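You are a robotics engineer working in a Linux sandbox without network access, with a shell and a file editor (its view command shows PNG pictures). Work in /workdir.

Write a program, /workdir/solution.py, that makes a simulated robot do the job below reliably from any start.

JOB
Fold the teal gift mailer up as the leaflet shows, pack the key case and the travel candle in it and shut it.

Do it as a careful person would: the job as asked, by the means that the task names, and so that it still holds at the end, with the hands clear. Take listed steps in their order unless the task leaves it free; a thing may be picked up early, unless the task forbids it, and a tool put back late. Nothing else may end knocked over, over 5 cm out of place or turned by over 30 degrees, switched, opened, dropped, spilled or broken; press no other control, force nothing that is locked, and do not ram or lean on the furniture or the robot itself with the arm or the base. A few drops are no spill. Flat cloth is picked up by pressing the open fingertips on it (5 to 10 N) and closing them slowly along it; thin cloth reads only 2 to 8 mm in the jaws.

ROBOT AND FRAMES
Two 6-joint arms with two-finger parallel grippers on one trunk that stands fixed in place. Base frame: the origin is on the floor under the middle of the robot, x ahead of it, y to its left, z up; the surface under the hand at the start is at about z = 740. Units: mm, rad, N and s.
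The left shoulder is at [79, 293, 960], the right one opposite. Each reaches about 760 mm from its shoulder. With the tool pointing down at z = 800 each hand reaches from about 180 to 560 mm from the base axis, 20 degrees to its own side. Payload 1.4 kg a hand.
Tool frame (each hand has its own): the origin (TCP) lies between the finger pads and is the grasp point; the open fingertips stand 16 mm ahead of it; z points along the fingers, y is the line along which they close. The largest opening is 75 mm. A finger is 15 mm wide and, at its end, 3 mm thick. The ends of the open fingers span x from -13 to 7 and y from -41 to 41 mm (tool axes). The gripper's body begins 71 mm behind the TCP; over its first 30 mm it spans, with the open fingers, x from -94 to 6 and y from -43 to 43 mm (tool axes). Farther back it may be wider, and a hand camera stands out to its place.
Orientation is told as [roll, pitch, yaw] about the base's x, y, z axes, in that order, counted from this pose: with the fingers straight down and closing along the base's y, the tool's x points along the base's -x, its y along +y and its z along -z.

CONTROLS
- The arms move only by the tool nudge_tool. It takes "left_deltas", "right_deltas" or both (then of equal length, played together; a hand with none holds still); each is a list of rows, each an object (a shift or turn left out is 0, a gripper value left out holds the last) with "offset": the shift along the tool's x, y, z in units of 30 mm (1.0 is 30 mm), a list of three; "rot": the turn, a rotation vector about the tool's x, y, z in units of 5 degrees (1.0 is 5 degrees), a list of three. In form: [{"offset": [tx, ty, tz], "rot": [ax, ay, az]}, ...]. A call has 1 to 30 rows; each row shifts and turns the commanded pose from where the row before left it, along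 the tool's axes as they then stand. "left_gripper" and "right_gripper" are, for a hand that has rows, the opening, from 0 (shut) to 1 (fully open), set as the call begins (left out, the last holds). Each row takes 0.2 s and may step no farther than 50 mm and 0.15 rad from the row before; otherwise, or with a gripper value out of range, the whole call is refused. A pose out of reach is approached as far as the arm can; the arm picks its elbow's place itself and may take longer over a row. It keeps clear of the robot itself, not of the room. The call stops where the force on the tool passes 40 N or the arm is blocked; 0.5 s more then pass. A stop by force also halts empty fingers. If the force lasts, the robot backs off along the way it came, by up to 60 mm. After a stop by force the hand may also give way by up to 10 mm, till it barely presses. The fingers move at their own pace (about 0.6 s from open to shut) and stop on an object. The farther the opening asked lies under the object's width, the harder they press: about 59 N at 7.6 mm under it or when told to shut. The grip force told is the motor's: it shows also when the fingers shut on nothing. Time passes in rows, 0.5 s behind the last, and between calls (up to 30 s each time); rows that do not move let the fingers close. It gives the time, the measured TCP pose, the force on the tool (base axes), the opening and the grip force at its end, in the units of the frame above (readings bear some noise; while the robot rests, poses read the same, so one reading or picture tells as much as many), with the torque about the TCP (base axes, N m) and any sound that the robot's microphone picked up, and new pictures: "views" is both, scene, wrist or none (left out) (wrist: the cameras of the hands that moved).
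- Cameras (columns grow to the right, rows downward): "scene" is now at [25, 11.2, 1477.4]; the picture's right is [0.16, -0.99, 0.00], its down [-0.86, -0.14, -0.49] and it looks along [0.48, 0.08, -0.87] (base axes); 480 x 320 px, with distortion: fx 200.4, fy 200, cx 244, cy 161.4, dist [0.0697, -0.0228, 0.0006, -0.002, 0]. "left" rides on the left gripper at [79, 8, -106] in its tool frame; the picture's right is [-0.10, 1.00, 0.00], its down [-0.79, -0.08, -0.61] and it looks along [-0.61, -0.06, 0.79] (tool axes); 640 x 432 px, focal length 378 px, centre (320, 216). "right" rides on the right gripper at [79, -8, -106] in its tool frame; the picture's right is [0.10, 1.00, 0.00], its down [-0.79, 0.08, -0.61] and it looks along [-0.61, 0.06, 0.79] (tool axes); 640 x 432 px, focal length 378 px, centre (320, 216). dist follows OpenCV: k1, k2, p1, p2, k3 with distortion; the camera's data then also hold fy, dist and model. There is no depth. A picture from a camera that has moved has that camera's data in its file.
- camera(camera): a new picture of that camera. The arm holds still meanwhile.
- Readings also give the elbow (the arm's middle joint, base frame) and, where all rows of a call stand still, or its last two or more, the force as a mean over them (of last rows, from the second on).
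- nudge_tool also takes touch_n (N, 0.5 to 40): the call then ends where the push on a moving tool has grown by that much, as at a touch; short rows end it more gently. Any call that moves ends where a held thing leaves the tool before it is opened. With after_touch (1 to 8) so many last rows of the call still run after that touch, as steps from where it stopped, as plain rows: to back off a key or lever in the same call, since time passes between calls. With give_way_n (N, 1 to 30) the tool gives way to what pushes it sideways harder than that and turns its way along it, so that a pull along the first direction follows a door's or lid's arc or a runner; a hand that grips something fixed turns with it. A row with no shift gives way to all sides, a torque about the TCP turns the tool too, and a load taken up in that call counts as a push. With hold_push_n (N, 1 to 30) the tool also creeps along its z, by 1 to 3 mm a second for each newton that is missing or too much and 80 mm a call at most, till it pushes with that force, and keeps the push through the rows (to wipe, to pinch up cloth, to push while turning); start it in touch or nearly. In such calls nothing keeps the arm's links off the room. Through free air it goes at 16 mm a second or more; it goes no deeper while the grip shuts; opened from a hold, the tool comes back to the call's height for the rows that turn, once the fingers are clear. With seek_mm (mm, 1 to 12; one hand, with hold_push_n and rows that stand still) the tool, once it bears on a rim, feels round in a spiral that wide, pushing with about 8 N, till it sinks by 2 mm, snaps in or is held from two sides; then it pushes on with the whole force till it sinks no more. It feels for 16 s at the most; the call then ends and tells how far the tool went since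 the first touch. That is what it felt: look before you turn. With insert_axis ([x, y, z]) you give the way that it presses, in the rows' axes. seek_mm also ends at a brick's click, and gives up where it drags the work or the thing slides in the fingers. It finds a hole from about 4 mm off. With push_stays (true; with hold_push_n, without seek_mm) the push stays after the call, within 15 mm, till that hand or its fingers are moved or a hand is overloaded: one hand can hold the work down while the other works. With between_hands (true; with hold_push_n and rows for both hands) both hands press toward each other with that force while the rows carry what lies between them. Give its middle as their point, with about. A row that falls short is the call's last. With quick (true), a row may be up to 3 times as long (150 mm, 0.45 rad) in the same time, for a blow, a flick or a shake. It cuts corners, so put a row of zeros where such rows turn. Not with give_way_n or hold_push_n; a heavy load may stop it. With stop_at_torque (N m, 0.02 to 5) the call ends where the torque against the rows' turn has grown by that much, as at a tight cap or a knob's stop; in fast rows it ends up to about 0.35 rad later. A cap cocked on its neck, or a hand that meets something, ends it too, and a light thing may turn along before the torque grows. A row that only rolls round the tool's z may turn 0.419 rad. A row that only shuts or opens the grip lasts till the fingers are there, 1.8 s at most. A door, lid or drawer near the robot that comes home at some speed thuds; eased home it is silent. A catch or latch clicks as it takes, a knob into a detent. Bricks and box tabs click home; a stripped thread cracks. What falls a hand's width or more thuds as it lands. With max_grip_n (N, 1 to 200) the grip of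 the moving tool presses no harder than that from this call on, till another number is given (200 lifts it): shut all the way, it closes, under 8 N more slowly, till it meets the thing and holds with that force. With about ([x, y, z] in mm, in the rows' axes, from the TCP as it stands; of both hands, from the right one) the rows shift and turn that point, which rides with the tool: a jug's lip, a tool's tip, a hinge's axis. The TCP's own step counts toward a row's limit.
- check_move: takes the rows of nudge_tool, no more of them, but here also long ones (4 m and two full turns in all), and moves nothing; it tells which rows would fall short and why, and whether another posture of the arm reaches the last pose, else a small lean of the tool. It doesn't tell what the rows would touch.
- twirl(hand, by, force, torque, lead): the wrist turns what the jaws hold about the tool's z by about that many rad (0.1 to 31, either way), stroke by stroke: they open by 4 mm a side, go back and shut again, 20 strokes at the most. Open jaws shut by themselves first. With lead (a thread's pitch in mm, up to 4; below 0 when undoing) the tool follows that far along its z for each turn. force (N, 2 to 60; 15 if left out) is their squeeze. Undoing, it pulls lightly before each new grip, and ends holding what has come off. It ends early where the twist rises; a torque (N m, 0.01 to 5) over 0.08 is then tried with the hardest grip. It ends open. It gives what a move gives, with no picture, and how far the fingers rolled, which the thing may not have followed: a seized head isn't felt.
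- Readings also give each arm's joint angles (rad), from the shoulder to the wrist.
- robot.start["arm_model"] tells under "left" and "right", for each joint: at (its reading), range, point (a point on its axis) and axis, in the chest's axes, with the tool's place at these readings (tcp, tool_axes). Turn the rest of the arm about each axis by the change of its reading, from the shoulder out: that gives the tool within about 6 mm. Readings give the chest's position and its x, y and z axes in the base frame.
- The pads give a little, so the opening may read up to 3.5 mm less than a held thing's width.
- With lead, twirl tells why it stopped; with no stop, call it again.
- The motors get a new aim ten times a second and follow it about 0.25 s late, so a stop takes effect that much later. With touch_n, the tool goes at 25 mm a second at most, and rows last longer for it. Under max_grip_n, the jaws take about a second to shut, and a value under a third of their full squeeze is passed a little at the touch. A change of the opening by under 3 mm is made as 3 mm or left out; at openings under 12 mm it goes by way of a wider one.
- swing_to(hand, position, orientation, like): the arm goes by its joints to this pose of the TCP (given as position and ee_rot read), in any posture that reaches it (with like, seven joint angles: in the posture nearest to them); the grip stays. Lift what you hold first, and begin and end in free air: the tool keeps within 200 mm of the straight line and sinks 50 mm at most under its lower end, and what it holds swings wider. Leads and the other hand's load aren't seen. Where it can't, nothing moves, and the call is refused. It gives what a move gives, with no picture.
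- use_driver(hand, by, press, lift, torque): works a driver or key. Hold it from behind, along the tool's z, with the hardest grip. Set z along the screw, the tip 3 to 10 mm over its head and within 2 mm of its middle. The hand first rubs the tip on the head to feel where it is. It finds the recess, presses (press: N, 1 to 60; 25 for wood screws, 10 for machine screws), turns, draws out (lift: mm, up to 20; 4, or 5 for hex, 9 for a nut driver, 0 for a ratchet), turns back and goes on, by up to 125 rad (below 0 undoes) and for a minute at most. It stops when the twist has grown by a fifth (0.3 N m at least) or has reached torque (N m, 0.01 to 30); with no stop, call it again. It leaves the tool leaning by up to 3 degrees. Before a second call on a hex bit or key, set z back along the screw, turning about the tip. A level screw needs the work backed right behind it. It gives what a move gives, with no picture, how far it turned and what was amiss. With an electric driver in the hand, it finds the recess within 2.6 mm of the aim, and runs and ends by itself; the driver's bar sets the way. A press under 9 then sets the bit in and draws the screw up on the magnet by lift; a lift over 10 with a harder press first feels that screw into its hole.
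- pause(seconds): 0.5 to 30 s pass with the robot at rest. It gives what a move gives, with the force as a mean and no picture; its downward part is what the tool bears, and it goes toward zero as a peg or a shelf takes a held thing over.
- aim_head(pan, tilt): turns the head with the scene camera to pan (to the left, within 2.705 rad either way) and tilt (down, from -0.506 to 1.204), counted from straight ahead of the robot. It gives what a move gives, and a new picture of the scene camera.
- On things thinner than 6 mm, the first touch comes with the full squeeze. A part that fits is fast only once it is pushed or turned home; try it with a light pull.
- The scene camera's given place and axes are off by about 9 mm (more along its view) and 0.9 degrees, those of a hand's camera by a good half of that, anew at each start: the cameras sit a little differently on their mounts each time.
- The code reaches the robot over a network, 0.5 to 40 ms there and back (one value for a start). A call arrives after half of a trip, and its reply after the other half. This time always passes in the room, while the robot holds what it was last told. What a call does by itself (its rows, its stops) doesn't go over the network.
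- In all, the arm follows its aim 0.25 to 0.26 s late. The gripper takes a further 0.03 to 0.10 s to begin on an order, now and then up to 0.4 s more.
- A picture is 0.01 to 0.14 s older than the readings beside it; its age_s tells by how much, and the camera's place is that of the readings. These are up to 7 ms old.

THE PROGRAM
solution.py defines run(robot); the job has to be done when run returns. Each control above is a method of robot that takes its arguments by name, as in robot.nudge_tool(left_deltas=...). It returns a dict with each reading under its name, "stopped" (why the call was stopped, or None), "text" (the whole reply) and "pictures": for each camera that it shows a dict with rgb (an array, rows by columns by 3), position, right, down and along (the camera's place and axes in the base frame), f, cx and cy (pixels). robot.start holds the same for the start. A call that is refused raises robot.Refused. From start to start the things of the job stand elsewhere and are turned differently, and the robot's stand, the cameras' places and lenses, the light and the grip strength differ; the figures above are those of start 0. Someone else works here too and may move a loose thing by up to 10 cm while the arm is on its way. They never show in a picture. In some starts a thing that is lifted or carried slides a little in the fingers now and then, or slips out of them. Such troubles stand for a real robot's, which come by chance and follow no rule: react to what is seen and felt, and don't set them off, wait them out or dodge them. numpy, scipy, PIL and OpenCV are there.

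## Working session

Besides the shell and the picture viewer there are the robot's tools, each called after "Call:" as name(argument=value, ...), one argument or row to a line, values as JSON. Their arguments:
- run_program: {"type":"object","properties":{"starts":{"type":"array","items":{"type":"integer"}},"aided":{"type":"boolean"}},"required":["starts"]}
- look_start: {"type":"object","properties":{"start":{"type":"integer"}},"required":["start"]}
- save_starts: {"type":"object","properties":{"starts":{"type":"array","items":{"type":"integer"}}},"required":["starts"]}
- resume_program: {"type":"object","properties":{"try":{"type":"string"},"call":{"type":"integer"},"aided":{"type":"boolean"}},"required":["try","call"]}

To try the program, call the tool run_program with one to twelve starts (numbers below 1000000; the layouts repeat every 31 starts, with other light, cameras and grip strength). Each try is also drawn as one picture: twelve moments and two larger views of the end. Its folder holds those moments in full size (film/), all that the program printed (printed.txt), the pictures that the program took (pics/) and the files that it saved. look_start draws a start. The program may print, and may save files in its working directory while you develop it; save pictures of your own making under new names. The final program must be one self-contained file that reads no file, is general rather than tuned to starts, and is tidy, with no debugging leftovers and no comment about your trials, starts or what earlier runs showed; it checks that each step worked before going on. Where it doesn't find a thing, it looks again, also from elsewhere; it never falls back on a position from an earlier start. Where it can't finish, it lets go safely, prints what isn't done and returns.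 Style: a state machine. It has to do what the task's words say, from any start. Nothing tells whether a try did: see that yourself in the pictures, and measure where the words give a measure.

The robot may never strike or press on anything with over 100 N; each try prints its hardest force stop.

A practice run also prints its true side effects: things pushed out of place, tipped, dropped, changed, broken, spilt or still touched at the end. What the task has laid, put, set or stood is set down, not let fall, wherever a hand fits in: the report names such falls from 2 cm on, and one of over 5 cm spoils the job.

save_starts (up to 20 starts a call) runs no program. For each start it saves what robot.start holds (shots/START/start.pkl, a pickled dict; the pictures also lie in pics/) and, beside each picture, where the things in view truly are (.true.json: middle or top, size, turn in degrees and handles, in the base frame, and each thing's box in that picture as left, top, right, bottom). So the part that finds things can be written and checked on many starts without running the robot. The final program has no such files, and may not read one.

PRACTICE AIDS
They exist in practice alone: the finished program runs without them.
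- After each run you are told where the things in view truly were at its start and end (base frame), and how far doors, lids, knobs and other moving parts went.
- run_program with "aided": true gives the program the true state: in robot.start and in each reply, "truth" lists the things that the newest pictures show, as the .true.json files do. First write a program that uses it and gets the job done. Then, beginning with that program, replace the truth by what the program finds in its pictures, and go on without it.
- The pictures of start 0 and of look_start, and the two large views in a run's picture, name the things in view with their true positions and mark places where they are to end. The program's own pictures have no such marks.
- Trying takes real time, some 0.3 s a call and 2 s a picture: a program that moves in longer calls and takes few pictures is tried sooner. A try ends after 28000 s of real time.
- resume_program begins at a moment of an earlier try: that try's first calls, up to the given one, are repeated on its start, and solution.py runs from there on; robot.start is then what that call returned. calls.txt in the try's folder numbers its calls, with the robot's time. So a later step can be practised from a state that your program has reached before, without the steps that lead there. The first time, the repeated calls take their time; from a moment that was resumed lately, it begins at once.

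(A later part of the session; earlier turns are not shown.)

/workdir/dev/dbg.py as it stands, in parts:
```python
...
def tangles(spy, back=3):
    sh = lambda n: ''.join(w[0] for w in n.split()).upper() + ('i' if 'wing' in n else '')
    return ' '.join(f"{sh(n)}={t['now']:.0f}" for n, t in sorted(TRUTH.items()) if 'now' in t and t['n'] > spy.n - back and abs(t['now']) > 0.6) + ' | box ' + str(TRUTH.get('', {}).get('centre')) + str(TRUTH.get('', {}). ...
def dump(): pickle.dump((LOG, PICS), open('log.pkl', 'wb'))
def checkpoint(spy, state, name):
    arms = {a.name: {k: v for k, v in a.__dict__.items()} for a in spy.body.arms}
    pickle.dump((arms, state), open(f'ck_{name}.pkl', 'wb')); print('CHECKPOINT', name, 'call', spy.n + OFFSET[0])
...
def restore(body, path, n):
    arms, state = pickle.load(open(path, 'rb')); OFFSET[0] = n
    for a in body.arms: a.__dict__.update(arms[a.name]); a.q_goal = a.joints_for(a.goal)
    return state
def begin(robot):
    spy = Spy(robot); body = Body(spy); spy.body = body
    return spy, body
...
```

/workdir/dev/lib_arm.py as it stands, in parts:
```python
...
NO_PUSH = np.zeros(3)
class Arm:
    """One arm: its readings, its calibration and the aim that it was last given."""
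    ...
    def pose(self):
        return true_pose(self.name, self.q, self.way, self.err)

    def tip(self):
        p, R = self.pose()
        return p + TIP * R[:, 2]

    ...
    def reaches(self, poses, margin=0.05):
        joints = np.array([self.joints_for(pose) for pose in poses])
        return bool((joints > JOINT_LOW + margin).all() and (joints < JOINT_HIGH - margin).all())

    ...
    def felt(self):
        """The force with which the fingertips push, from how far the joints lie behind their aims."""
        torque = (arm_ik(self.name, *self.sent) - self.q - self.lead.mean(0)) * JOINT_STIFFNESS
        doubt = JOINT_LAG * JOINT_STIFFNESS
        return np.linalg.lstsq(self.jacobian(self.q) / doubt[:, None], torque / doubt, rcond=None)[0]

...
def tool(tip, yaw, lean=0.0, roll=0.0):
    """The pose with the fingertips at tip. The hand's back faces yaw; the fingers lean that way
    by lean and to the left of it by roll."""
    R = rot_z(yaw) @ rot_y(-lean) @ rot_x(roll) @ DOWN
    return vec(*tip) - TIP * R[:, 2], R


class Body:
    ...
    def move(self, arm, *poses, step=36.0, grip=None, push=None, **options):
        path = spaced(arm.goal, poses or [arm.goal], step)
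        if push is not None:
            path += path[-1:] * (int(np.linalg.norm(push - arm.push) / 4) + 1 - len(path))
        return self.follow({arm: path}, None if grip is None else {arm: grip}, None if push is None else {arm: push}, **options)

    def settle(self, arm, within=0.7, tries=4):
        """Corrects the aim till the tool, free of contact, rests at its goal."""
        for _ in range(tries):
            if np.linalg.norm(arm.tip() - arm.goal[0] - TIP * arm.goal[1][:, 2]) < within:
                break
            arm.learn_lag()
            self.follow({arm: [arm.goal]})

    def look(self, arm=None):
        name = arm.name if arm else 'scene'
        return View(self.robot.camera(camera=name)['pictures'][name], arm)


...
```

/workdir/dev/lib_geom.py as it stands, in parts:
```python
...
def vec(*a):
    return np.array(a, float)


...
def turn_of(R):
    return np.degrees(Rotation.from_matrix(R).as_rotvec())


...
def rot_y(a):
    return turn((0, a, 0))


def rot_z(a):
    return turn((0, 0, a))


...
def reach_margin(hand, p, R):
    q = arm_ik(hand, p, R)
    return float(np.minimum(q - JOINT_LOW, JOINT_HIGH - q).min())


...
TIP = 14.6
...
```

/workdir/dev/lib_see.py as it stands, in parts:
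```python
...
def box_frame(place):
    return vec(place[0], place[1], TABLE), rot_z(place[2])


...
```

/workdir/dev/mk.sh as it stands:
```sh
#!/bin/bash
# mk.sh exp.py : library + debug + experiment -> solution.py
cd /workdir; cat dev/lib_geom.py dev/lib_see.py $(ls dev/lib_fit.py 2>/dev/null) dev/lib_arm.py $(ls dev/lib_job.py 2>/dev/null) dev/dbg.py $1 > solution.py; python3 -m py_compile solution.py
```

Call:
resume_program(
  try="runs/015_start3",
  call=71,
  aided=true,
)

```text
start 3: the program ran to its end; ended at 226 s after 107 calls; force stops 0; side effects: gift is still touched; picture: runs/016_start3/film.png
truly, at the start (base frame, mm): teal gift mailer middle [376.0, -16.0, 741.0], turned -82.0 degrees; key case middle [475.0, 291.0, 748.0], turned -176.0 degrees; teal gift mailer inside top [380.0, -15.0, 743.0], turned -82.0 degrees; travel candle middle [473.0, -322.0, 749.0], turned -135.0 degrees; teal gift mailer left outer wall middle [359.0, 101.0, 741.0], turned to -0.0 degrees (shut 90.0, open 0.0); teal gift mailer left wall top middle [354.0, 133.0, 741.0], turned to -0.0 degrees (shut 90.0, open 0.0); teal gift mailer left front ear middle [282.0, 79.0, 741.0], turned to -0.0 degrees (shut 90.0, open 0.0); teal gift mailer left inner wall middle [349.0, 165.0, 741.0], turned to -0.0 degrees (shut 90.0, open 0.0); teal gift mailer left back ear middle [439.0, 102.0, 741.0], turned to 0.0 degrees (shut 90.0, open 0.0); teal gift mailer front wall middle [296.0, -28.0, 741.0], turned to 0.0 degrees (shut 90.0, open 0.0); teal gift mailer back wall middle [456.0, -4.0, 741.0], turned to -0.0 degrees (shut 90.0, open 0.0); teal gift mailer left lid wing middle [520.0, 105.0, 741.0], turned to 0.0 degrees (shut 90.0,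 open 0.0); teal gift mailer lid middle [535.0, 7.0, 741.0], turned to -0.0 degrees (shut 90.0, open 0.0); teal gift mailer right front ear middle [313.0, -134.0, 741.0], turned to -0.0 degrees (shut 90.0, open 0.0); teal gift mailer right outer wall middle [393.0, -133.0, 741.0], turned to -0.0 degrees (shut 90.0, open 0.0); teal gift mailer right back ear middle [470.0, -111.0, 741.0], turned to 0.0 degrees (shut 90.0, open 0.0)
truly, at the end (base frame, mm): teal gift mailer middle [376.0, -15.0, 741.0], turned -81.0 degrees; key case middle [475.0, 291.0, 748.0], turned -176.0 degrees; travel candle middle [473.0, -322.0, 749.0], turned -135.0 degrees; teal gift mailer right inner wall middle [403.0, -195.0, 742.0], turned to -0.3 degrees (shut 90.0, open 0.0); teal gift mailer right wall top middle [398.0, -164.0, 742.0], turned to -0.4 degrees (shut 90.0, open 0.0); teal gift mailer left outer wall middle [358.0, 102.0, 742.0], turned to 0.0 degrees (shut 90.0, open 0.0); teal gift mailer right outer wall middle [393.0, -131.0, 742.0], turned to 0.8 degrees (shut 90.0, open 0.0); teal gift mailer left front ear middle [281.0, 80.0, 742.0], turned to 0.0 degrees (shut 90.0, open 0.0); teal gift mailer left back ear middle [438.0, 103.0, 742.0], turned to 0.0 degrees (shut 90.0, open 0.0); teal gift mailer left wall top middle [353.0, 135.0, 742.0], turned to -0.0 degrees (shut 90.0, open 0.0); teal gift mailer front wall middle [296.0, -27.0, 742.0], turned to 0.0 degrees (shut 90.0, open 0.0); teal gift mailer back wall middle [456.0, -3.0, 741.0], turned to 0.0 degrees (shut 90.0, open 0.0); teal gift mailer right back ear middle [470.0, -109.0, 742.0], turned to 0.0 degrees (shut 90.0, open 0.0); teal gift mailer left inner wall middle [349.0, 166.0, 742.0],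 turned to -0.0 degrees (shut 90.0, open 0.0); teal gift mailer right front ear middle [313.0, -133.0, 742.0], turned to 0.0 degrees (shut 90.0, open 0.0); teal gift mailer left lid wing middle [520.0, 107.0, 742.0], turned to 0.0 degrees (shut 90.0, open 0.0)
truly, parts that move: teal gift mailer left outer wall turns from 90 (shut) to 0 (open) degrees: -0 at the start, -0 to -0 on the way, 0 at the end; teal gift mailer left wall top turns from 90 (shut) to 0 (open) degrees: -0 at the start, -0 to -0 on the way, -0 at the end; teal gift mailer left front ear turns from 90 (shut) to 0 (open) degrees: -0 at the start, -0 to -0 on the way, 0 at the end; teal gift mailer left inner wall turns from 90 (shut) to 0 (open) degrees: -0 at the start, -0 to -0 on the way, -0 at the end; teal gift mailer left back ear turns from 90 (shut) to 0 (open) degrees: 0 at the start, 0 to 0 on the way, 0 at the end; teal gift mailer front wall turns from 90 (shut) to 0 (open) degrees: 0 at the start, 0 to 0 on the way, 0 at the end; teal gift mailer back wall turns from 90 (shut) to 0 (open) degrees: -0 at the start, -0 to -0 on the way, 0 at the end; teal gift mailer left lid wing turns from 90 (shut) to 0 (open) degrees: 0 at the start, 0 to 0 on the way, 0 at the end
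== quick
pushed [209.9  25.2   1.5] [-5.9 -0.6 -5.5] 
18 [203.   24.8  37.3] [-4.  -0.2  0.1] RIW=10 ROW=7 RWT=11 
waited [202.8  25.   37.6] [-4.  -0.1  0.2] RIW=10 ROW=7 RWT=11 
== flat
pushed [208.7  22.6   1.6] [-4.6 -0.1 -5.1] 
3 [209.1  23.    5.9] [-3.4  0.4  2. ] 
4 [208.9  22.9   8.4] [-3.5  0.4  1.8] RIW=1 ROW=2 RWT=1 
10 [206.7  23.2  22.1] [-3.6  0.5  1.4] 
14 [204.7  23.2  30.4] [-3.5  0.3  2.1] 
18 [185.5  21.1  37.6] [-0.7  0.8  3.3]  
waited [183.9  21.5  37.9] [-0.3  0.7  3. ]  
== lean+
pushed [209.4  24.6   1.4] [-6.  -0.2 -5.5] 
3 [209.9  24.    4.2] [-3.8 -0.2  0.9] 
4 [209.5  24.5   8.4] [-4.1 -1.1 -1.4] RIW=1 ROW=1 RWT=1 
10 [208.2  24.7  22. ] [-3.7  0.2  1. ] 
14 [206.6  24.6  30.9] [-3.9  0.3  1.2] 
18 [204.4  24.4  37.6] [-4.   0.6  1.6] RIW=8 ROW=8 RWT=8 
waited [204.1  24.5  38.1] [-4.   0.7  1.5] RIW=8 ROW=8 RWT=9 
== lean-
pushed [209.4  25.    1.6] [-5.9 -0.5 -5.5] 
3 [209.7  24.2   6.2] [-3.7 -0.3  1.9] 
4 [207.4  24.6  11. ] [-3.4  0.6  0.3] RIW=2 ROW=4 RWT=2 
10 [205.8  25.1  23.9] [-3.4 -0.2  0.4] 
14 [203.   24.8  32.4] [-3.  -0.7  1.3] 
18 [199.5  24.8  41.1] [-2.7 -0.8  1.3] RIW=10 ROW=11 RWT=11 
waited [199.2  24.9  41.5] [-2.7 -0.8  1.3] RIW=10 ROW=11 RWT=11 
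== flat lean
pushed [208.9  25.3   1. ] [-4.9 -0.2 -4.7] 
3 [209.   26.    6.9] [-3.8  0.2  2.2] 
4 [208.8  25.5   9.2] [-3.5 -0.1  2. ] RIW=1 ROW=1 RWT=1 
10 [207.9  25.6  21.4] [-3.4  0.3  2.1] 
14 [206.7  25.7  30.2] [-3.8 -0.   1.4] 
18 [204.2  25.6  38.8] [-3.8  0.1  1.7] RIW=8 ROW=8 RWT=8 
waited [203.8  25.7  39.2] [-3.8  0.1  1.7] RIW=8 ROW=8 RWT=9 
== hard
pushed [207.   22.6   1.5] [-7.9 -0.5 -6.1] 
3 [207.5  23.5   6.9] [-6.  -0.   1.3] 
4 [207.2  23.1   8.8] [-5.9  0.1  1.8] RIW=1 ROW=2 RWT=1 
10 [204.6  23.4  24.2] [-6.   0.2  1.1] 
14 [201.7  23.3  32.9] [-5.9  0.2  1.8] 
18 [171.7  21.8  42.2] [-0.4  0.5  2.5] ROW=1 
waited [170.1  23.4  43.4] [-0.3  0.4  1.7] ROW=1 
end [219.1  23.   12.2] [0.7 0.7 1.8] ROW=1
```

```bash
cd /workdir
cat > dev/e6.py <<'EOF'
def run(robot):
    spy, b = begin(robot)
    try:
        place = restore(b, '/workdir/runs/009_start3/ck_cal.pkl', 30)
        L, R = b.left, b.right
        o, A = box_frame(place); W = lambda x, y, z: o + A @ vec(x, y, z); Y = place[2] + 90
        H = lambda z: tool(W(-25, 52, z), Y - 90, 22, 0)
        b.move(L, H(40), grip=60); b.move(L, H(8), step=10); b.settle(L)
        b.move(L, H(5), step=5); b.move(L, push=vec(0, 0, -18)); print('hold', A.T @ (L.tip() - o), L.felt(), L.force)
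        w = 32
        off = vec(0, w / 2, TIP)
        def P(y, z, roll=15, lean=0):
            Rm = tool((0, 0, 0), Y + 90, 0, -roll)[1] @ rot_y(lean)
            return W(24, y, z) - Rm @ off, Rm
        def loc():
            p, Rm = R.pose(); return A.T @ (p + Rm @ off - o)
        def rep(n, pic=0):
            if pic: b.look(R)
            if pic > 1: b.look()
            print(n, loc(), A.T @ R.felt(), tangles(spy, pic) if pic else '')
        def C(th, r, roll=15, lean=20): return P(-51.5 - r * np.cos(np.radians(th)), 1.3 + r * np.sin(np.radians(th)), roll, lean)
        print('lean check', P(0, 0, 0, 20)[1][:, 2], tool((0, 0, 0), Y + 90, 20, 0)[1][:, 2])
        b.move(R, P(-113.5, 60), grip=w); b.move(R, P(-113.5, 6), step=10); b.settle(R); rep('over')
        b.move(R, P(-113.5, 0.5), step=2, push=vec(0, 0, -1)); rep('down')
        b.move(R, P(-110, 0.5), step=1, push=A @ vec(0, 5.5, -1.5)); rep('pushed', 1)
        z0 = loc()[2]
        b.move(R, P(-110, z0 + 1, 15, 5), step=1, push=A @ vec(0, 5, 0)); rep('l5')
        b.move(R, P(-110, z0 + 3.5, 15, 20), step=0.5); rep('l20', 1)
        for th in (8, 14, 22):
            b.move(R, C(th, 57), step=2); rep(th, 1)
        b.move(R, C(35, 47, 20), step=3, push=NO_PUSH); rep('under', 1)
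        for th in (60,):
            b.move(R, C(th, 45, 25), step=3); rep(('th', th), 1)
        b.move(R, C(45, 45, 25), P(-108, 30, 15, 20), step=8); rep('off', 1)
        b.move(R, C(45, 45, 25), step=8)
        for th in (90, 110, 130):
            b.move(R, C(70, 45, 25), C(90, 45, 25), C(th, 45, 25), step=5); rep(('th', th), 1)
            b.move(R, C(90, 45, 25), C(70, 45, 20), P(-90, 42, 15, 20), step=8); rep('off', 1)
        for k in range(2):
            spy.pause(seconds=15); rep('wait', 1)
    finally: dump()
EOF
dev/mk.sh dev/e6.py
```

```text
(no output)
```

Call:
resume_program(
  try="runs/009_start3",
  call=30,
  aided=true,
)

```text
start 3: the program ran to its end; ended at 121 s after 45 calls; force stops 0; side effects: gift is still touched; gift back is still touched; picture: runs/017_start3/film.png
truly, at the start (base frame, mm): teal gift mailer middle [376.0, -16.0, 741.0], turned -82.0 degrees; key case middle [475.0, 291.0, 748.0], turned -176.0 degrees; teal gift mailer inside top [380.0, -15.0, 743.0], turned -82.0 degrees; travel candle middle [473.0, -322.0, 749.0], turned -135.0 degrees; teal gift mailer left outer wall middle [359.0, 101.0, 741.0], turned to -0.0 degrees (shut 90.0, open 0.0); teal gift mailer left wall top middle [354.0, 133.0, 741.0], turned to -0.0 degrees (shut 90.0, open 0.0); teal gift mailer left front ear middle [282.0, 79.0, 741.0], turned to -0.0 degrees (shut 90.0, open 0.0); teal gift mailer left inner wall middle [349.0, 165.0, 741.0], turned to -0.0 degrees (shut 90.0, open 0.0); teal gift mailer left back ear middle [439.0, 102.0, 741.0], turned to 0.0 degrees (shut 90.0, open 0.0); teal gift mailer front wall middle [296.0, -28.0, 741.0], turned to 0.0 degrees (shut 90.0, open 0.0); teal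 gift mailer back wall middle [456.0, -4.0, 741.0], turned to -0.0 degrees (shut 90.0, open 0.0); teal gift mailer left lid wing middle [520.0, 105.0, 741.0], turned to 0.0 degrees (shut 90.0, open 0.0); teal gift mailer lid middle [535.0, 7.0, 741.0], turned to -0.0 degrees (shut 90.0, open 0.0); teal gift mailer right front ear middle [313.0, -134.0, 741.0], turned to -0.0 degrees (shut 90.0, open 0.0); teal gift mailer right outer wall middle [393.0, -133.0, 741.0], turned to -0.0 degrees (shut 90.0, open 0.0); teal gift mailer right back ear middle [470.0, -111.0, 741.0], turned to 0.0 degrees (shut 90.0, open 0.0)
truly, at the end (base frame, mm): teal gift mailer middle [376.0, -16.0, 741.0], turned -82.0 degrees; key case middle [475.0, 291.0, 748.0], turned -176.0 degrees; teal gift mailer inside top [380.0, -15.0, 743.0], turned -82.0 degrees; travel candle middle [473.0, -322.0, 749.0], turned -135.0 degrees; teal gift mailer back wall middle [456.0, -4.0, 741.0], turned to -0.0 degrees (shut 90.0, open 0.0); teal gift mailer front wall middle [296.0, -28.0, 742.0], turned to 0.9 degrees (shut 90.0, open 0.0); teal gift mailer left back ear middle [439.0, 102.0, 742.0], turned to 0.0 degrees (shut 90.0, open 0.0); teal gift mailer right front ear middle [313.0, -134.0, 742.0], turned to -0.0 degrees (shut 90.0, open 0.0); teal gift mailer left outer wall middle [359.0, 101.0, 741.0], turned to 0.0 degrees (shut 90.0, open 0.0); teal gift mailer lid middle [535.0, 8.0, 741.0], turned to 0.0 degrees (shut 90.0, open 0.0); teal gift mailer left lid wing middle [520.0, 105.0, 742.0], turned to 0.0 degrees (shut 90.0, open 0.0); teal gift mailer left wall top middle [354.0, 133.0, 742.0], turned to -0.0 degrees (shut 90.0, open 0.0); teal gift mailer right outer wall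 middle [393.0, -133.0, 741.0], turned to 0.0 degrees (shut 90.0, open 0.0); teal gift mailer right back ear middle [470.0, -111.0, 742.0], turned to 0.0 degrees (shut 90.0, open 0.0); teal gift mailer left front ear middle [281.0, 79.0, 742.0], turned to -0.0 degrees (shut 90.0, open 0.0); teal gift mailer left inner wall middle [349.0, 165.0, 742.0], turned to -0.0 degrees (shut 90.0, open 0.0)
truly, parts that move: teal gift mailer left outer wall turns from 90 (shut) to 0 (open) degrees: -0 at the start, -0 to -0 on the way, 0 at the end; teal gift mailer left wall top turns from 90 (shut) to 0 (open) degrees: -0 at the start, -0 to -0 on the way, -0 at the end; teal gift mailer left front ear turns from 90 (shut) to 0 (open) degrees: -0 at the start, -0 to -0 on the way, -0 at the end; teal gift mailer left inner wall turns from 90 (shut) to 0 (open) degrees: -0 at the start, -0 to -0 on the way, -0 at the end; teal gift mailer left back ear turns from 90 (shut) to 0 (open) degrees: 0 at the start, 0 to 0 on the way, 0 at the end; teal gift mailer front wall turns from 90 (shut) to 0 (open) degrees: 0 at the start, 0 to 1.6 on the way, 0.9 at the end; teal gift mailer back wall turns from 90 (shut) to 0 (open) degrees: -0 at the start, -0 to -0 on the way, -0 at the end; teal gift mailer left lid wing turns from 90 (shut) to 0 (open) degrees: 0 at the start, 0 to 0 on the way, 0 at the end
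hold [-27.3  49.3   1.1] [  0.1  -0.8 -19.9] [ 2.8 -0.8 18.8]
lean check [ 0.1 -0.3 -0.9] [-0.1  0.3 -0.9]
over [  24.8 -112.4    6.7] [-0.5 -0.6  1.4] 
down [  25.5 -115.2    1.2] [ 0.1  0.7 -3.6] 
pushed [  23.  -107.9    1.4] [ 0.3  5.6 -4.5]  | box [376.0, -16.0, 741.0]-82.0
l5 [  23.1 -107.5    2.3] [0.1 4.1 1.9] 
l20 [  22.1 -107.9    5.4] [0.  4.2 1.9] FW=2 | box [376.0, -16.0, 741.0]-82.0
8 [ 20.3 -92.5  13.5] [-0.7  1.9  1.2] FW=1 | box [376.0, -16.0, 741.0]-82.0
14 [ 16.9 -82.7  20.3] [-0.3 -0.4  2.1] FW=1 | box [376.0, -16.0, 741.0]-82.0
22 [ 15.8 -80.3  27. ] [-0.  -0.2  1.8] FW=1 | box [376.0, -16.0, 741.0]-82.0
under [ 24.2 -88.4  28.2] [-0.5 -0.5  1.7] FW=1 | box [376.0, -16.0, 741.0]-82.0
('th', 60) [ 25.6 -76.   40.1] [-0.1  0.5  0.3] FW=1 | box [376.0, -16.0, 741.0]-82.0
off [  24.5 -107.4   31.2] [ 0.4 -0.4 -1. ] FW=1 | box [376.0, -16.0, 741.0]-82.0
('th', 90) [ 23.1 -52.2  46.8] [ 0.7  0.3 -0. ] FW=1 | box [376.0, -16.0, 741.0]-82.0
off [ 25.6 -88.5  42. ] [-0.6 -1.1  0.9] FW=1 | box [376.0, -16.0, 741.0]-82.0
STOP None ['right hand out of reach, approached as far as the arm can: row 12 (row 12: the arm would meet the other arm; short by 4.0 mm and 0.0 rad)']
('th', 110) [ 22.8 -46.5  45.5] [-0.1  0.  -0. ] FW=1 | box [376.0, -16.0, 741.0]-82.0
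off [ 26.8 -85.7  42.7] [-1.4 -1.1  0.8] FW=1 | box [376.0, -16.0, 741.0]-82.0
STOP None ['right hand out of reach, approached as far as the arm can: row 11 (row 11: the arm would meet the other arm; short by 4.0 mm and 0.0 rad)']
('th', 130) [ 25.3 -46.3  45.2] [-0.1  0.  -0. ] FW=1 | box [376.0, -16.0, 741.0]-82.0
off [ 28.  -84.7  40.3] [-2.1 -1.8  2.2] FW=1 | box [376.0, -16.0, 741.0]-82.0
wait [ 28.  -84.7  40.3] [-2.1 -1.8  2.2] FW=1 | box [376.0, -16.0, 741.0]-82.0
wait [ 28.  -84.7  40.3] [-2.1 -1.8  2.2] FW=1 | box [376.0, -16.0, 741.0]-82.0
```

```bash
cd /workdir; cat > dev/e6.py <<'EOF'
def run(robot):
    spy, b = begin(robot)
    try:
        place = restore(b, '/workdir/runs/009_start3/ck_cal.pkl', 30)
        L, R = b.left, b.right
        o, A = box_frame(place); W = lambda x, y, z: o + A @ vec(x, y, z); Y = place[2] + 90
        H = lambda z: tool(W(-30, 52, z), Y - 90, 22, 0)
        b.move(L, H(40), grip=60); b.move(L, H(8), step=10); b.settle(L)
        b.move(L, H(5), step=5); b.move(L, push=vec(0, 0, -18)); print('hold', A.T @ (L.tip() - o), L.felt(), L.force)
        checkpoint(spy, place, 'held')
        w = 32
        off = vec(0, w / 2, TIP)
        def P(y, z, roll=15, lean=0):
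            Rm = tool((0, 0, 0), Y + 90, 0, -roll)[1] @ rot_y(-lean)
            return W(24, y, z) - Rm @ off, Rm
        def loc():
            p, Rm = R.pose(); return A.T @ (p + Rm @ off - o)
        def rep(n, pic=0):
            if pic: b.look(R)
            if pic > 1: b.look()
            print(n, loc(), A.T @ R.felt(), tangles(spy, pic) if pic else '')
        def C(th, r, roll=15, lean=20): return P(-51.5 - r * np.cos(np.radians(th)), 1.3 + r * np.sin(np.radians(th)), roll, lean)
        for k in range(4):
            b.move(R, P(-113.5, 30, 10), grip=w); b.move(R, P(-113.5, 6, 10), step=10); b.settle(R); rep('over')
            b.move(R, P(-113.5, 0.5, 10), step=2, push=vec(0, 0, -1)); rep('down')
            b.move(R, P(-110, 0.5, 10), step=1, push=A @ vec(0, 6.5, -1.5)); rep('pushed', 1)
            b.move(R, C(2, 58, 10, 0), C(10, 58, 10, 0), C(25, 56, 10, 0), step=4, push=A @ vec(0, 5.5, -1)); rep('up', 1)
            if (A.T @ R.felt())[1] > 2.5: break
            b.move(R, P(-113.5, 30, 10), push=NO_PUSH)
        b.move(R, C(35, 50, 20, 0), step=3, push=NO_PUSH); rep('under', 1)
        b.move(R, C(20, 66, 20, 0), C(20, 75, 20, 0), step=3); rep('off', 1)
        b.move(R, P(-118, 5), P(-105, 5), C(20, 45, 20, 10), step=4); rep('in', 1)
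        for th in (60,):
            b.move(R, C(40, 45, 25), C(th, 45, 25), step=3); rep(('th', th), 1)
        b.move(R, C(45, 45, 25), P(-108, 25, 15, 20), step=8); rep('off', 1)
        b.move(R, C(45, 45, 25), step=8)
        for th in (90, 110, 130):
            b.move(R, C(70, 45, 25), C(90, 45, 25), C(th, 45, 25), step=5); rep(('th', th), 1)
            b.move(R, C(90, 45, 25), C(70, 45, 20), P(-90, 35, 15, 20), step=8); rep('off', 1)
        for k in range(2):
            spy.pause(seconds=15); rep('wait', 1)
    finally: dump()
EOF
dev/mk.sh dev/e6.py
```

```text
(no output)
```

Call:
resume_program(
  try="runs/009_start3",
  call=30,
  aided=true,
)

```text
start 3: the program crashed; ended at 79 s after 32 calls; force stops 0; side effects: gift is still touched; gift back is still touched; picture: runs/018_start3/film.png
truly, at the start (base frame, mm): teal gift mailer middle [376.0, -16.0, 741.0], turned -82.0 degrees; key case middle [475.0, 291.0, 748.0], turned -176.0 degrees; teal gift mailer inside top [380.0, -15.0, 743.0], turned -82.0 degrees; travel candle middle [473.0, -322.0, 749.0], turned -135.0 degrees; teal gift mailer left outer wall middle [359.0, 101.0, 741.0], turned to -0.0 degrees (shut 90.0, open 0.0); teal gift mailer left wall top middle [354.0, 133.0, 741.0], turned to -0.0 degrees (shut 90.0, open 0.0); teal gift mailer left front ear middle [282.0, 79.0, 741.0], turned to -0.0 degrees (shut 90.0, open 0.0); teal gift mailer left inner wall middle [349.0, 165.0, 741.0], turned to -0.0 degrees (shut 90.0, open 0.0); teal gift mailer left back ear middle [439.0, 102.0, 741.0], turned to 0.0 degrees (shut 90.0, open 0.0); teal gift mailer front wall middle [296.0, -28.0, 741.0], turned to 0.0 degrees (shut 90.0, open 0.0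); teal gift mailer back wall middle [456.0, -4.0, 741.0], turned to -0.0 degrees (shut 90.0, open 0.0); teal gift mailer left lid wing middle [520.0, 105.0, 741.0], turned to 0.0 degrees (shut 90.0, open 0.0); teal gift mailer lid middle [535.0, 7.0, 741.0], turned to -0.0 degrees (shut 90.0, open 0.0); teal gift mailer right front ear middle [313.0, -134.0, 741.0], turned to -0.0 degrees (shut 90.0, open 0.0); teal gift mailer right outer wall middle [393.0, -133.0, 741.0], turned to -0.0 degrees (shut 90.0, open 0.0); teal gift mailer right back ear middle [470.0, -111.0, 741.0], turned to 0.0 degrees (shut 90.0, open 0.0)
truly, at the end (base frame, mm): teal gift mailer middle [376.0, -16.0, 741.0], turned -81.0 degrees; key case middle [475.0, 291.0, 748.0], turned -176.0 degrees; teal gift mailer inside top [380.0, -15.0, 743.0], turned -81.0 degrees; teal gift mailer front wall middle [296.0, -28.0, 742.0], turned to -0.0 degrees (shut 90.0, open 0.0); teal gift mailer back wall middle [456.0, -4.0, 741.0], turned to -0.0 degrees (shut 90.0, open 0.0); teal gift mailer left back ear middle [439.0, 102.0, 742.0], turned to 0.0 degrees (shut 90.0, open 0.0); teal gift mailer right front ear middle [313.0, -134.0, 742.0], turned to 0.0 degrees (shut 90.0, open 0.0); teal gift mailer left outer wall middle [359.0, 101.0, 742.0], turned to 0.0 degrees (shut 90.0, open 0.0); teal gift mailer lid middle [535.0, 8.0, 741.0], turned to 0.0 degrees (shut 90.0, open 0.0); teal gift mailer right outer wall middle [394.0, -133.0, 742.0], turned to 0.0 degrees (shut 90.0, open 0.0); teal gift mailer left lid wing middle [520.0, 105.0, 742.0], turned to 0.0 degrees (shut 90.0, open 0.0); teal gift mailer left wall top middle [354.0, 133.0, 742.0], turned to -0.0 degrees (shut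 90.0, open 0.0); teal gift mailer left front ear middle [282.0, 79.0, 742.0], turned to 0.0 degrees (shut 90.0, open 0.0); teal gift mailer right back ear middle [471.0, -110.0, 742.0], turned to 0.0 degrees (shut 90.0, open 0.0); teal gift mailer left inner wall middle [349.0, 165.0, 742.0], turned to -0.0 degrees (shut 90.0, open 0.0); teal gift mailer right lid wing middle [550.0, -89.0, 742.0], turned to 0.0 degrees (shut 90.0, open 0.0)
truly, parts that move: teal gift mailer left outer wall turns from 90 (shut) to 0 (open) degrees: -0 at the start, -0 to -0 on the way, 0 at the end; teal gift mailer left wall top turns from 90 (shut) to 0 (open) degrees: -0 at the start, -0 to -0 on the way, -0 at the end; teal gift mailer left front ear turns from 90 (shut) to 0 (open) degrees: -0 at the start, -0 to -0 on the way, 0 at the end; teal gift mailer left inner wall turns from 90 (shut) to 0 (open) degrees: -0 at the start, -0 to -0 on the way, -0 at the end; teal gift mailer left back ear turns from 90 (shut) to 0 (open) degrees: 0 at the start, 0 to 0 on the way, 0 at the end; teal gift mailer front wall turns from 90 (shut) to 0 (open) degrees: 0 at the start, 0 to 3.2 on the way, -0 at the end; teal gift mailer back wall turns from 90 (shut) to 0 (open) degrees: -0 at the start, -0 to -0 on the way, -0 at the end; teal gift mailer left lid wing turns from 90 (shut) to 0 (open) degrees: 0 at the start, 0 to 0 on the way, 0 at the end
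hold [-32.4  49.8   2. ] [ -0.2  -0.  -17.8] [-0.3 -2.4 17.1]
CHECKPOINT held call 38
over [  24.  -113.7    5.7] [-0.2  0.2 -0.8] 
down [  22.3 -112.2    0.9] [ 0.1  0.2 -2.2] 
pushed [  21.5 -106.8    1.2] [ 0.5  6.2 -3.2]  | box [376.0, -16.0, 741.0]-82.0
STOP None ['right hand out of reach, approached as far as the arm can: row 6 (row 6: the arm would meet the other arm; short by 3.0 mm and 0.0 rad)']
up [  21.3 -106.6    4.7] [-0.  -0.2  1.1] FW=3 | box [376.0, -16.0, 741.0]-81.0
over [ 25.8 -93.5   6.7] [-1.4 -5.4  2.2] 
down [ 23.9 -92.4   3.8] [-1.5 -4.3 -0.4] 
STOP None ['right hand out of reach, approached as far as the arm can: row 3 (row 3: the arm would meet the other arm; short by 17.0 mm and 0.052 rad)']
pushed [  9.  -67.8  12.5] [-0.3  0.1  2.7]  | box [376.0, -16.0, 741.0]-81.0
STOP None ['right hand out of reach, approached as far as the arm can: row 17 (row 17: the arm would meet the other arm; short by 5.0 mm and 0.0 rad)']
up [ 19.  -80.1  14.5] [-0.4  0.3  2.9]  | box [376.0, -16.0, 741.0]-81.0
Traceback (most recent call last):
  File "solution.py", line 617, in run
    b.move(R, P(-113.5, 30, 10), push=NO_PUSH)
    ~~~~~~^^^^^^^^^^^^^^^^^^^^^^^^^^^^^^^^^^^^
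  File "solution.py", line 498, in move
    return self.follow({arm: path}, None if grip is None else {arm: grip}, None if push is None else {arm: push}, **options)
           ~~~~~~~~~~~^^^^^^^^^^^^^^^^^^^^^^^^^^^^^^^^^^^^^^^^^^^^^^^^^^^^^^^^^^^^^^^^^^^^^^^^^^^^^^^^^^^^^^^^^^^^^^^^^^^^^^
  File "solution.py", line 486, in follow
    reply = self.note(self.robot.nudge_tool(**call, **options))
                      ~~~~~~~~~~~~~~~~~~~~~^^^^^^^^^^^^^^^^^^^
  File "solution.py", line 550, in call
    r = getattr(s.r, name)(**kw); s.n += 1; s.eat(r)
Refused: row 1 steps farther than a row can; nothing moved
```

```bash
cd /workdir
cat > dev/e7.py <<'EOF'
def run(robot):
    spy, b = begin(robot)
    rng = np.random.default_rng(0); D = []
    try:
        L, R = b.left, b.right
        b.move(R, tool((330, -300, 960), 0))
        for i in range(10):
            pl = tool((rng.uniform(330, 450), rng.uniform(0, 90), 880), rng.choice([-90, -90, -45, 0, -130, 40]), rng.uniform(0, 28), rng.uniform(-15, 15))
            if not L.reaches([pl]): continue
            b.move(L, pl, grip=rng.choice([0, 75]))
            b.move(R, tool((330, -300, 960), 0), grip=rng.choice([0, 40, 75]))
            for j in range(24):
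                tgt = L.tip() + rng.uniform(-1, 1, 3) * (50, 20, 50) + (0, 0, 15)
                az = rng.uniform(-190, 10); el = rng.uniform(0, 35)
                far = tgt + 230 * (rot_z(az) @ rot_y(-el))[:, 0]
                o = (rng.choice([90, 90, 45, 0, 0, 130, -40]), rng.uniform(-10, 28), rng.uniform(-30, 30))
                p1, p2 = tool(far, *o), tool(tgt, *o)
                if reach_margin('right', *p1) < 0.05 or reach_margin('right', *p2) < 0.05: continue
                rows = []; s = R.sent
                for p in (p1, p2):
                    rows.append({'offset': (s[1].T @ (p[0] - s[0]) / 30).tolist(), 'rot': (turn_of(s[1].T @ p[1]) / 5).tolist()}); s = p
                r = spy.check_move(right_deltas=rows)
                D.append((L.sent, L.read, L.width, R.width, p1, p2, r['text']))
                if len(D) < 5: print({k: v for k, v in r.items() if k != 'pictures'})
        pickle.dump(D, open('coll.pkl', 'wb')); print(len(D))
    finally: dump()
EOF
dev/mk.sh dev/e7.py
```

```text
(no output)
```

Call:
run_program(
  starts=[3],
  aided=true,
)

```text
start 3: the program ran to its end; ended at 35 s after 92 calls; force stops 0; side effects: none; picture: runs/019_start3/film.png
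truly, at the start (base frame, mm): teal gift mailer middle [376.0, -16.0, 741.0], turned -82.0 degrees; key case middle [475.0, 291.0, 748.0], turned -176.0 degrees; teal gift mailer inside top [380.0, -15.0, 743.0], turned -82.0 degrees; travel candle middle [473.0, -322.0, 749.0], turned -135.0 degrees; teal gift mailer left outer wall middle [359.0, 101.0, 741.0], turned to -0.0 degrees (shut 90.0, open 0.0); teal gift mailer left wall top middle [354.0, 133.0, 741.0], turned to -0.0 degrees (shut 90.0, open 0.0); teal gift mailer left front ear middle [282.0, 79.0, 741.0], turned to -0.0 degrees (shut 90.0, open 0.0); teal gift mailer left inner wall middle [349.0, 165.0, 741.0], turned to -0.0 degrees (shut 90.0, open 0.0); teal gift mailer left back ear middle [439.0, 102.0, 741.0], turned to 0.0 degrees (shut 90.0, open 0.0); teal gift mailer front wall middle [296.0, -28.0, 741.0], turned to 0.0 degrees (shut 90.0, open 0.0); teal gift mailer back wall middle [456.0, -4.0, 741.0], turned to -0.0 degrees (shut 90.0, open 0.0); teal gift mailer left lid wing middle [520.0, 105.0, 741.0], turned to 0.0 degrees (shut 90.0, open 0.0); teal gift mailer lid middle [535.0, 7.0, 741.0], turned to -0.0 degrees (shut 90.0, open 0.0); teal gift mailer right front ear middle [313.0, -134.0, 741.0], turned to -0.0 degrees (shut 90.0, open 0.0); teal gift mailer right outer wall middle [393.0, -133.0, 741.0], turned to -0.0 degrees (shut 90.0, open 0.0); teal gift mailer right back ear middle [470.0, -111.0, 741.0], turned to 0.0 degrees (shut 90.0, open 0.0)
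truly, at the end (base frame, mm): teal gift mailer middle [376.0, -16.0, 741.0], turned -82.0 degrees; key case middle [475.0, 291.0, 748.0], turned -176.0 degrees; teal gift mailer inside top [380.0, -15.0, 743.0], turned -82.0 degrees; travel candle middle [473.0, -322.0, 749.0], turned -135.0 degrees; teal gift mailer left back ear middle [439.0, 102.0, 741.0], turned to 0.0 degrees (shut 90.0, open 0.0); teal gift mailer left outer wall middle [359.0, 101.0, 741.0], turned to -0.0 degrees (shut 90.0, open 0.0); teal gift mailer left wall top middle [354.0, 133.0, 741.0], turned to -0.0 degrees (shut 90.0, open 0.0); teal gift mailer left inner wall middle [349.0, 165.0, 741.0], turned to -0.0 degrees (shut 90.0, open 0.0); teal gift mailer back wall middle [456.0, -4.0, 741.0], turned to -0.0 degrees (shut 90.0, open 0.0); teal gift mailer left lid wing middle [520.0, 105.0, 741.0], turned to 0.0 degrees (shut 90.0, open 0.0); teal gift mailer left front ear middle [282.0, 79.0, 741.0], turned to -0.0 degrees (shut 90.0, open 0.0); teal gift mailer lid middle [535.0, 7.0, 741.0], turned to -0.0 degrees (shut 90.0, open 0.0); teal gift mailer front wall middle [296.0, -28.0, 741.0], turned to 0.0 degrees (shut 90.0, open 0.0); teal gift mailer right back ear middle [470.0, -111.0, 741.0], turned to 0.0 degrees (shut 90.0, open 0.0); teal gift mailer tuck flap middle [609.0, 18.0, 741.0], turned to -0.0 degrees (shut 90.0, open 0.0); teal gift mailer right inner wall middle [402.0, -197.0, 741.0], turned to -0.0 degrees (shut 90.0, open 0.0)
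truly, parts that move: teal gift mailer left outer wall turns from 90 (shut) to 0 (open) degrees: -0 at the start, -0 to -0 on the way, -0 at the end; teal gift mailer left wall top turns from 90 (shut) to 0 (open) degrees: -0 at the start, -0 to -0 on the way, -0 at the end; teal gift mailer left front ear turns from 90 (shut) to 0 (open) degrees: -0 at the start, -0 to -0 on the way, -0 at the end; teal gift mailer left inner wall turns from 90 (shut) to 0 (open) degrees: -0 at the start, -0 to -0 on the way, -0 at the end; teal gift mailer left back ear turns from 90 (shut) to 0 (open) degrees: 0 at the start, 0 to 0 on the way, 0 at the end; teal gift mailer front wall turns from 90 (shut) to 0 (open) degrees: 0 at the start, 0 to 0 on the way, 0 at the end; teal gift mailer back wall turns from 90 (shut) to 0 (open) degrees: -0 at the start, -0 to -0 on the way, -0 at the end; teal gift mailer left lid wing turns from 90 (shut) to 0 (open) degrees: 0 at the start, 0 to 0 on the way, 0 at the end
 back wall', 'centre': [456.0, -4.0, 741.0], 'moves': 'turns', 'axis': [0.15, -0.99, 0.0], 'pivot': [427.0, -8.0, 741.0], 'now': -0.0, 'shut_open': [90.0, 0.0]}, {'name': 'teal gift mailer left back ear', 'centre': [439.0, 102.0, 741.0], 'handles': [[433.0, 118.0, 741.0]], 'moves': 'turns', 'axis': [0.99, 0.15, 0.0], 'pivot': [444.0, 80.0, 741.0], 'now': 0.0, 'shut_open': [90.0, 0.0]}, {'name': 'teal gift mailer left outer wall', 'centre': [359.0, 101.0, 741.0], 'moves': 'turns', 'axis': [0.99, 0.15, 0.0], 'pivot': [363.0, 72.0, 741.0], 'now': -0.0, 'shut_open': [90.0, 0.0]}, {'name': 'teal gift mailer left wall top', 'centre': [354.0, 133.0, 741.0], 'moves': 'turns', 'axis': [0.99, 0.15, 0.0], 'pivot': [354.0, 130.0, 741.0], 'now': -0.0, 'shut_open': [90.0, 0.0]}, {'name':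 'teal gift mailer front wall', 'centre': [296.0, -28.0, 741.0], 'moves': 'turns', 'axis': [-0.15, 0.99, 0.0], 'pivot': [325.0, -23.0, 741.0], 'now': 0.0, 'shut_open': [90.0, 0.0]}, {'name': 'teal gift mailer lid', 'centre': [535.0, 7.0, 741.0], 'moves': 'turns', 'axis': [0.15, -0.99, 0.0], 'pivot': [485.0, 0.0, 741.0], 'now': -0.0, 'shut_open': [90.0, 0.0]}, {'name': 'teal gift mailer left front ear', 'centre': [282.0, 79.0, 741.0], 'handles': [[283.0, 96.0, 741.0]], 'moves': 'turns', 'axis': [0.99, 0.15, 0.0], 'pivot': [283.0, 56.0, 741.0], 'now': -0.0, 'shut_open': [90.0, 0.0]}, {'name': 'teal gift mailer left lid wing', 'centre': [520.0, 105.0, 741.0], 'handles': [[528.0, 127.0, 741.0]], 'moves': 'turns', 'axis': [0.99, 0.15, 0.0], 'pivot': [522.0, 83.0, 741.0], 'now': 0.0, 'shut_open': [90.0, 0.0]}, {'name': 'teal gift mailer left inner wall', 'centre': [349.0, 165.0, 741.0], 'handles': [[346.0, 186.0, 741.0]], 'moves': 'turns', 'axis': [0.99, 0.15, 0.0], 'pivot': [353.0, 137.0, 741.0], 'now': -0.0, 'shut_open': [90.0, 0.0]}, {'name': 'teal gift mailer right back ear', 'centre': [470.0, -111.0, 741.0], 'handles': [[469.0, -128.0, 741.0]], 'moves': 'turns', 'axis': [-0.99, -0.15, 0.0], 'pivot': [469.0, -88.0, 741.0], 'now': 0.0, 'shut_open': [90.0, 0.0]}, {'name': 'teal gift mailer right outer wall', 'centre': [393.0, -133.0, 741.0], 'moves': 'turns', 'axis': [-0.99, -0.15, 0.0], 'pivot': [389.0, -103.0, 741.0], 'now': -0.0, 'shut_open': [90.0, 0.0]}, {'name': 'teal gift mailer right lid wing', 'centre': [549.0, -90.0, 741.0], 'handles': [[562.0, -109.0, 741.0]], 'moves': 'turns', 'axis': [-0.99, -0.15, 0.0], 'pivot': [544.0, -69.0, 741.0], 'now': 0.0, 'shut_open': [90.0, 0.0]}]}
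71
```

```bash
cd /workdir; python3 - <<'EOF'
import pickle
D=pickle.load(open('runs/019_start3/coll.pkl','rb'))
for d in D[:22]: print(d[2],d[3],d[-1][:330])
LOG,_=pickle.load(open('runs/019_start3/log.pkl','rb'))
print([k for e in LOG if e['name']=='check_move' for k in e['reply']][:12])
EOF
```

```text
0.0 40.0 right hand would fall short: row 1, 2 (row 1: the arm would meet the other arm; short by 194.0 mm and 0.89 rad; another posture of the arm reaches the last pose)
0.0 40.0 right hand would fall short: row 2 (row 2: the arm would meet the other arm; short by 164.0 mm and 0.0 rad; no clear posture reaches the last pose from here)
0.0 40.0 right hand would fall short: row 2 (row 2: the arm would meet the other arm; short by 171.0 mm and 0.0 rad; no clear posture reaches the last pose from here)
0.0 40.0 right hand would fall short: row 1, 2 (row 1: the arm would meet the other arm; short by 42.0 mm and 0.052 rad; no clear posture reaches the last pose from here; it does with the tool turned by [-0.017, -0.524, 0.035] rad about the base axes)
0.0 40.0 right hand would fall short: row 2 (row 2: the arm would meet the other arm; short by 131.0 mm and 0.0 rad; no clear posture reaches the last pose from here)
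0.0 40.0 right hand would fall short: row 2 (row 2: the arm would meet the other arm; short by 191.0 mm and 0.0 rad; no clear posture reaches the last pose from here)
0.0 40.0 right hand would fall short: row 1, 2 (row 1: the arm would meet the other arm; short by 103.0 mm and 0.576 rad; another posture of the arm reaches the last pose)
0.0 40.0 right hand would fall short: row 1, 2 (row 1: the arm would meet the other arm; short by 19.0 mm and 0.209 rad; no clear posture reaches the last pose from here)
0.0 40.0 right hand would fall short: row 2 (row 2: the arm would meet the other arm; short by 165.0 mm and 0.0 rad; no clear posture reaches the last pose from here)
0.0 40.0 right hand would fall short: row 2 (row 2: the arm would meet the other arm; short by 114.0 mm and 0.0 rad; no clear posture reaches the last pose from here)
0.0 40.0 right hand would fall short: row 2 (row 2: the arm would meet the other arm; short by 183.0 mm and 0.0 rad; no clear posture reaches the last pose from here)
74.9 0.0 right hand would fall short: row 2 (row 2: the arm would meet the other arm; short by 134.0 mm and 0.0 rad; no clear posture reaches the last pose from here)
74.9 0.0 right hand would fall short: row 2 (row 2: the arm would meet the other arm; short by 125.0 mm and 0.0 rad; no clear posture reaches the last pose from here; it does with the tool turned by [0.0, -0.262, -0.052] rad about the base axes)
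74.9 0.0 right hand would fall short: row 2 (row 2: the arm would meet the other arm; short by 71.0 mm and 0.0 rad; no clear posture reaches the last pose from here; it does with the tool turned by [-0.349, -0.279, -0.279] rad about the base axes)
74.9 0.0 right hand would fall short: row 2 (row 2: the arm would meet the other arm; short by 210.0 mm and 0.0 rad; no clear posture reaches the last pose from here; it does with the tool turned by [-0.035, -0.524, 0.017] rad about the base axes)
74.9 0.0 right hand would fall short: row 2 (row 2: the arm would meet the other arm; short by 132.0 mm and 0.0 rad; no clear posture reaches the last pose from here)
74.9 0.0 right hand would fall short: row 2 (row 2: the arm would meet the other arm; short by 231.0 mm and 0.017 rad; no clear posture reaches the last pose from here; it does with the tool turned by [0.0, -0.524, -0.035] rad about the base axes)
74.9 0.0 right hand would fall short: row 2 (row 2: the arm would meet the other arm; short by 162.0 mm and 0.0 rad; no clear posture reaches the last pose from here)
74.9 0.0 right hand would fall short: row 2 (row 2: the arm would meet the other arm; short by 76.0 mm and 0.0 rad; no clear posture reaches the last pose from here; it does with the tool turned by [0.332, -0.401, -0.105] rad about the base axes)
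74.9 0.0 right hand would fall short: row 2 (row 2: the arm would meet the other arm; short by 123.0 mm and 0.0 rad; no clear posture reaches the last pose from here)
74.9 0.0 right hand would fall short: row 2 (row 2: the arm would meet the other arm; short by 103.0 mm and 0.0 rad; no clear posture reaches the last pose from here)
74.9 0.0 right hand would fall short: row 2 (row 2: the arm would meet the other arm; short by 113.0 mm and 0.0 rad; no clear posture reaches the last pose from here; it does with the tool turned by [0.0, -0.489, -0.209] rad about the base axes)
['stopped', 'text', 'right hand would fall short', 'truth', 'stopped', 'text', 'right hand would fall short', 'truth', 'stopped', 'text', 'right hand would fall short', 'truth']
```

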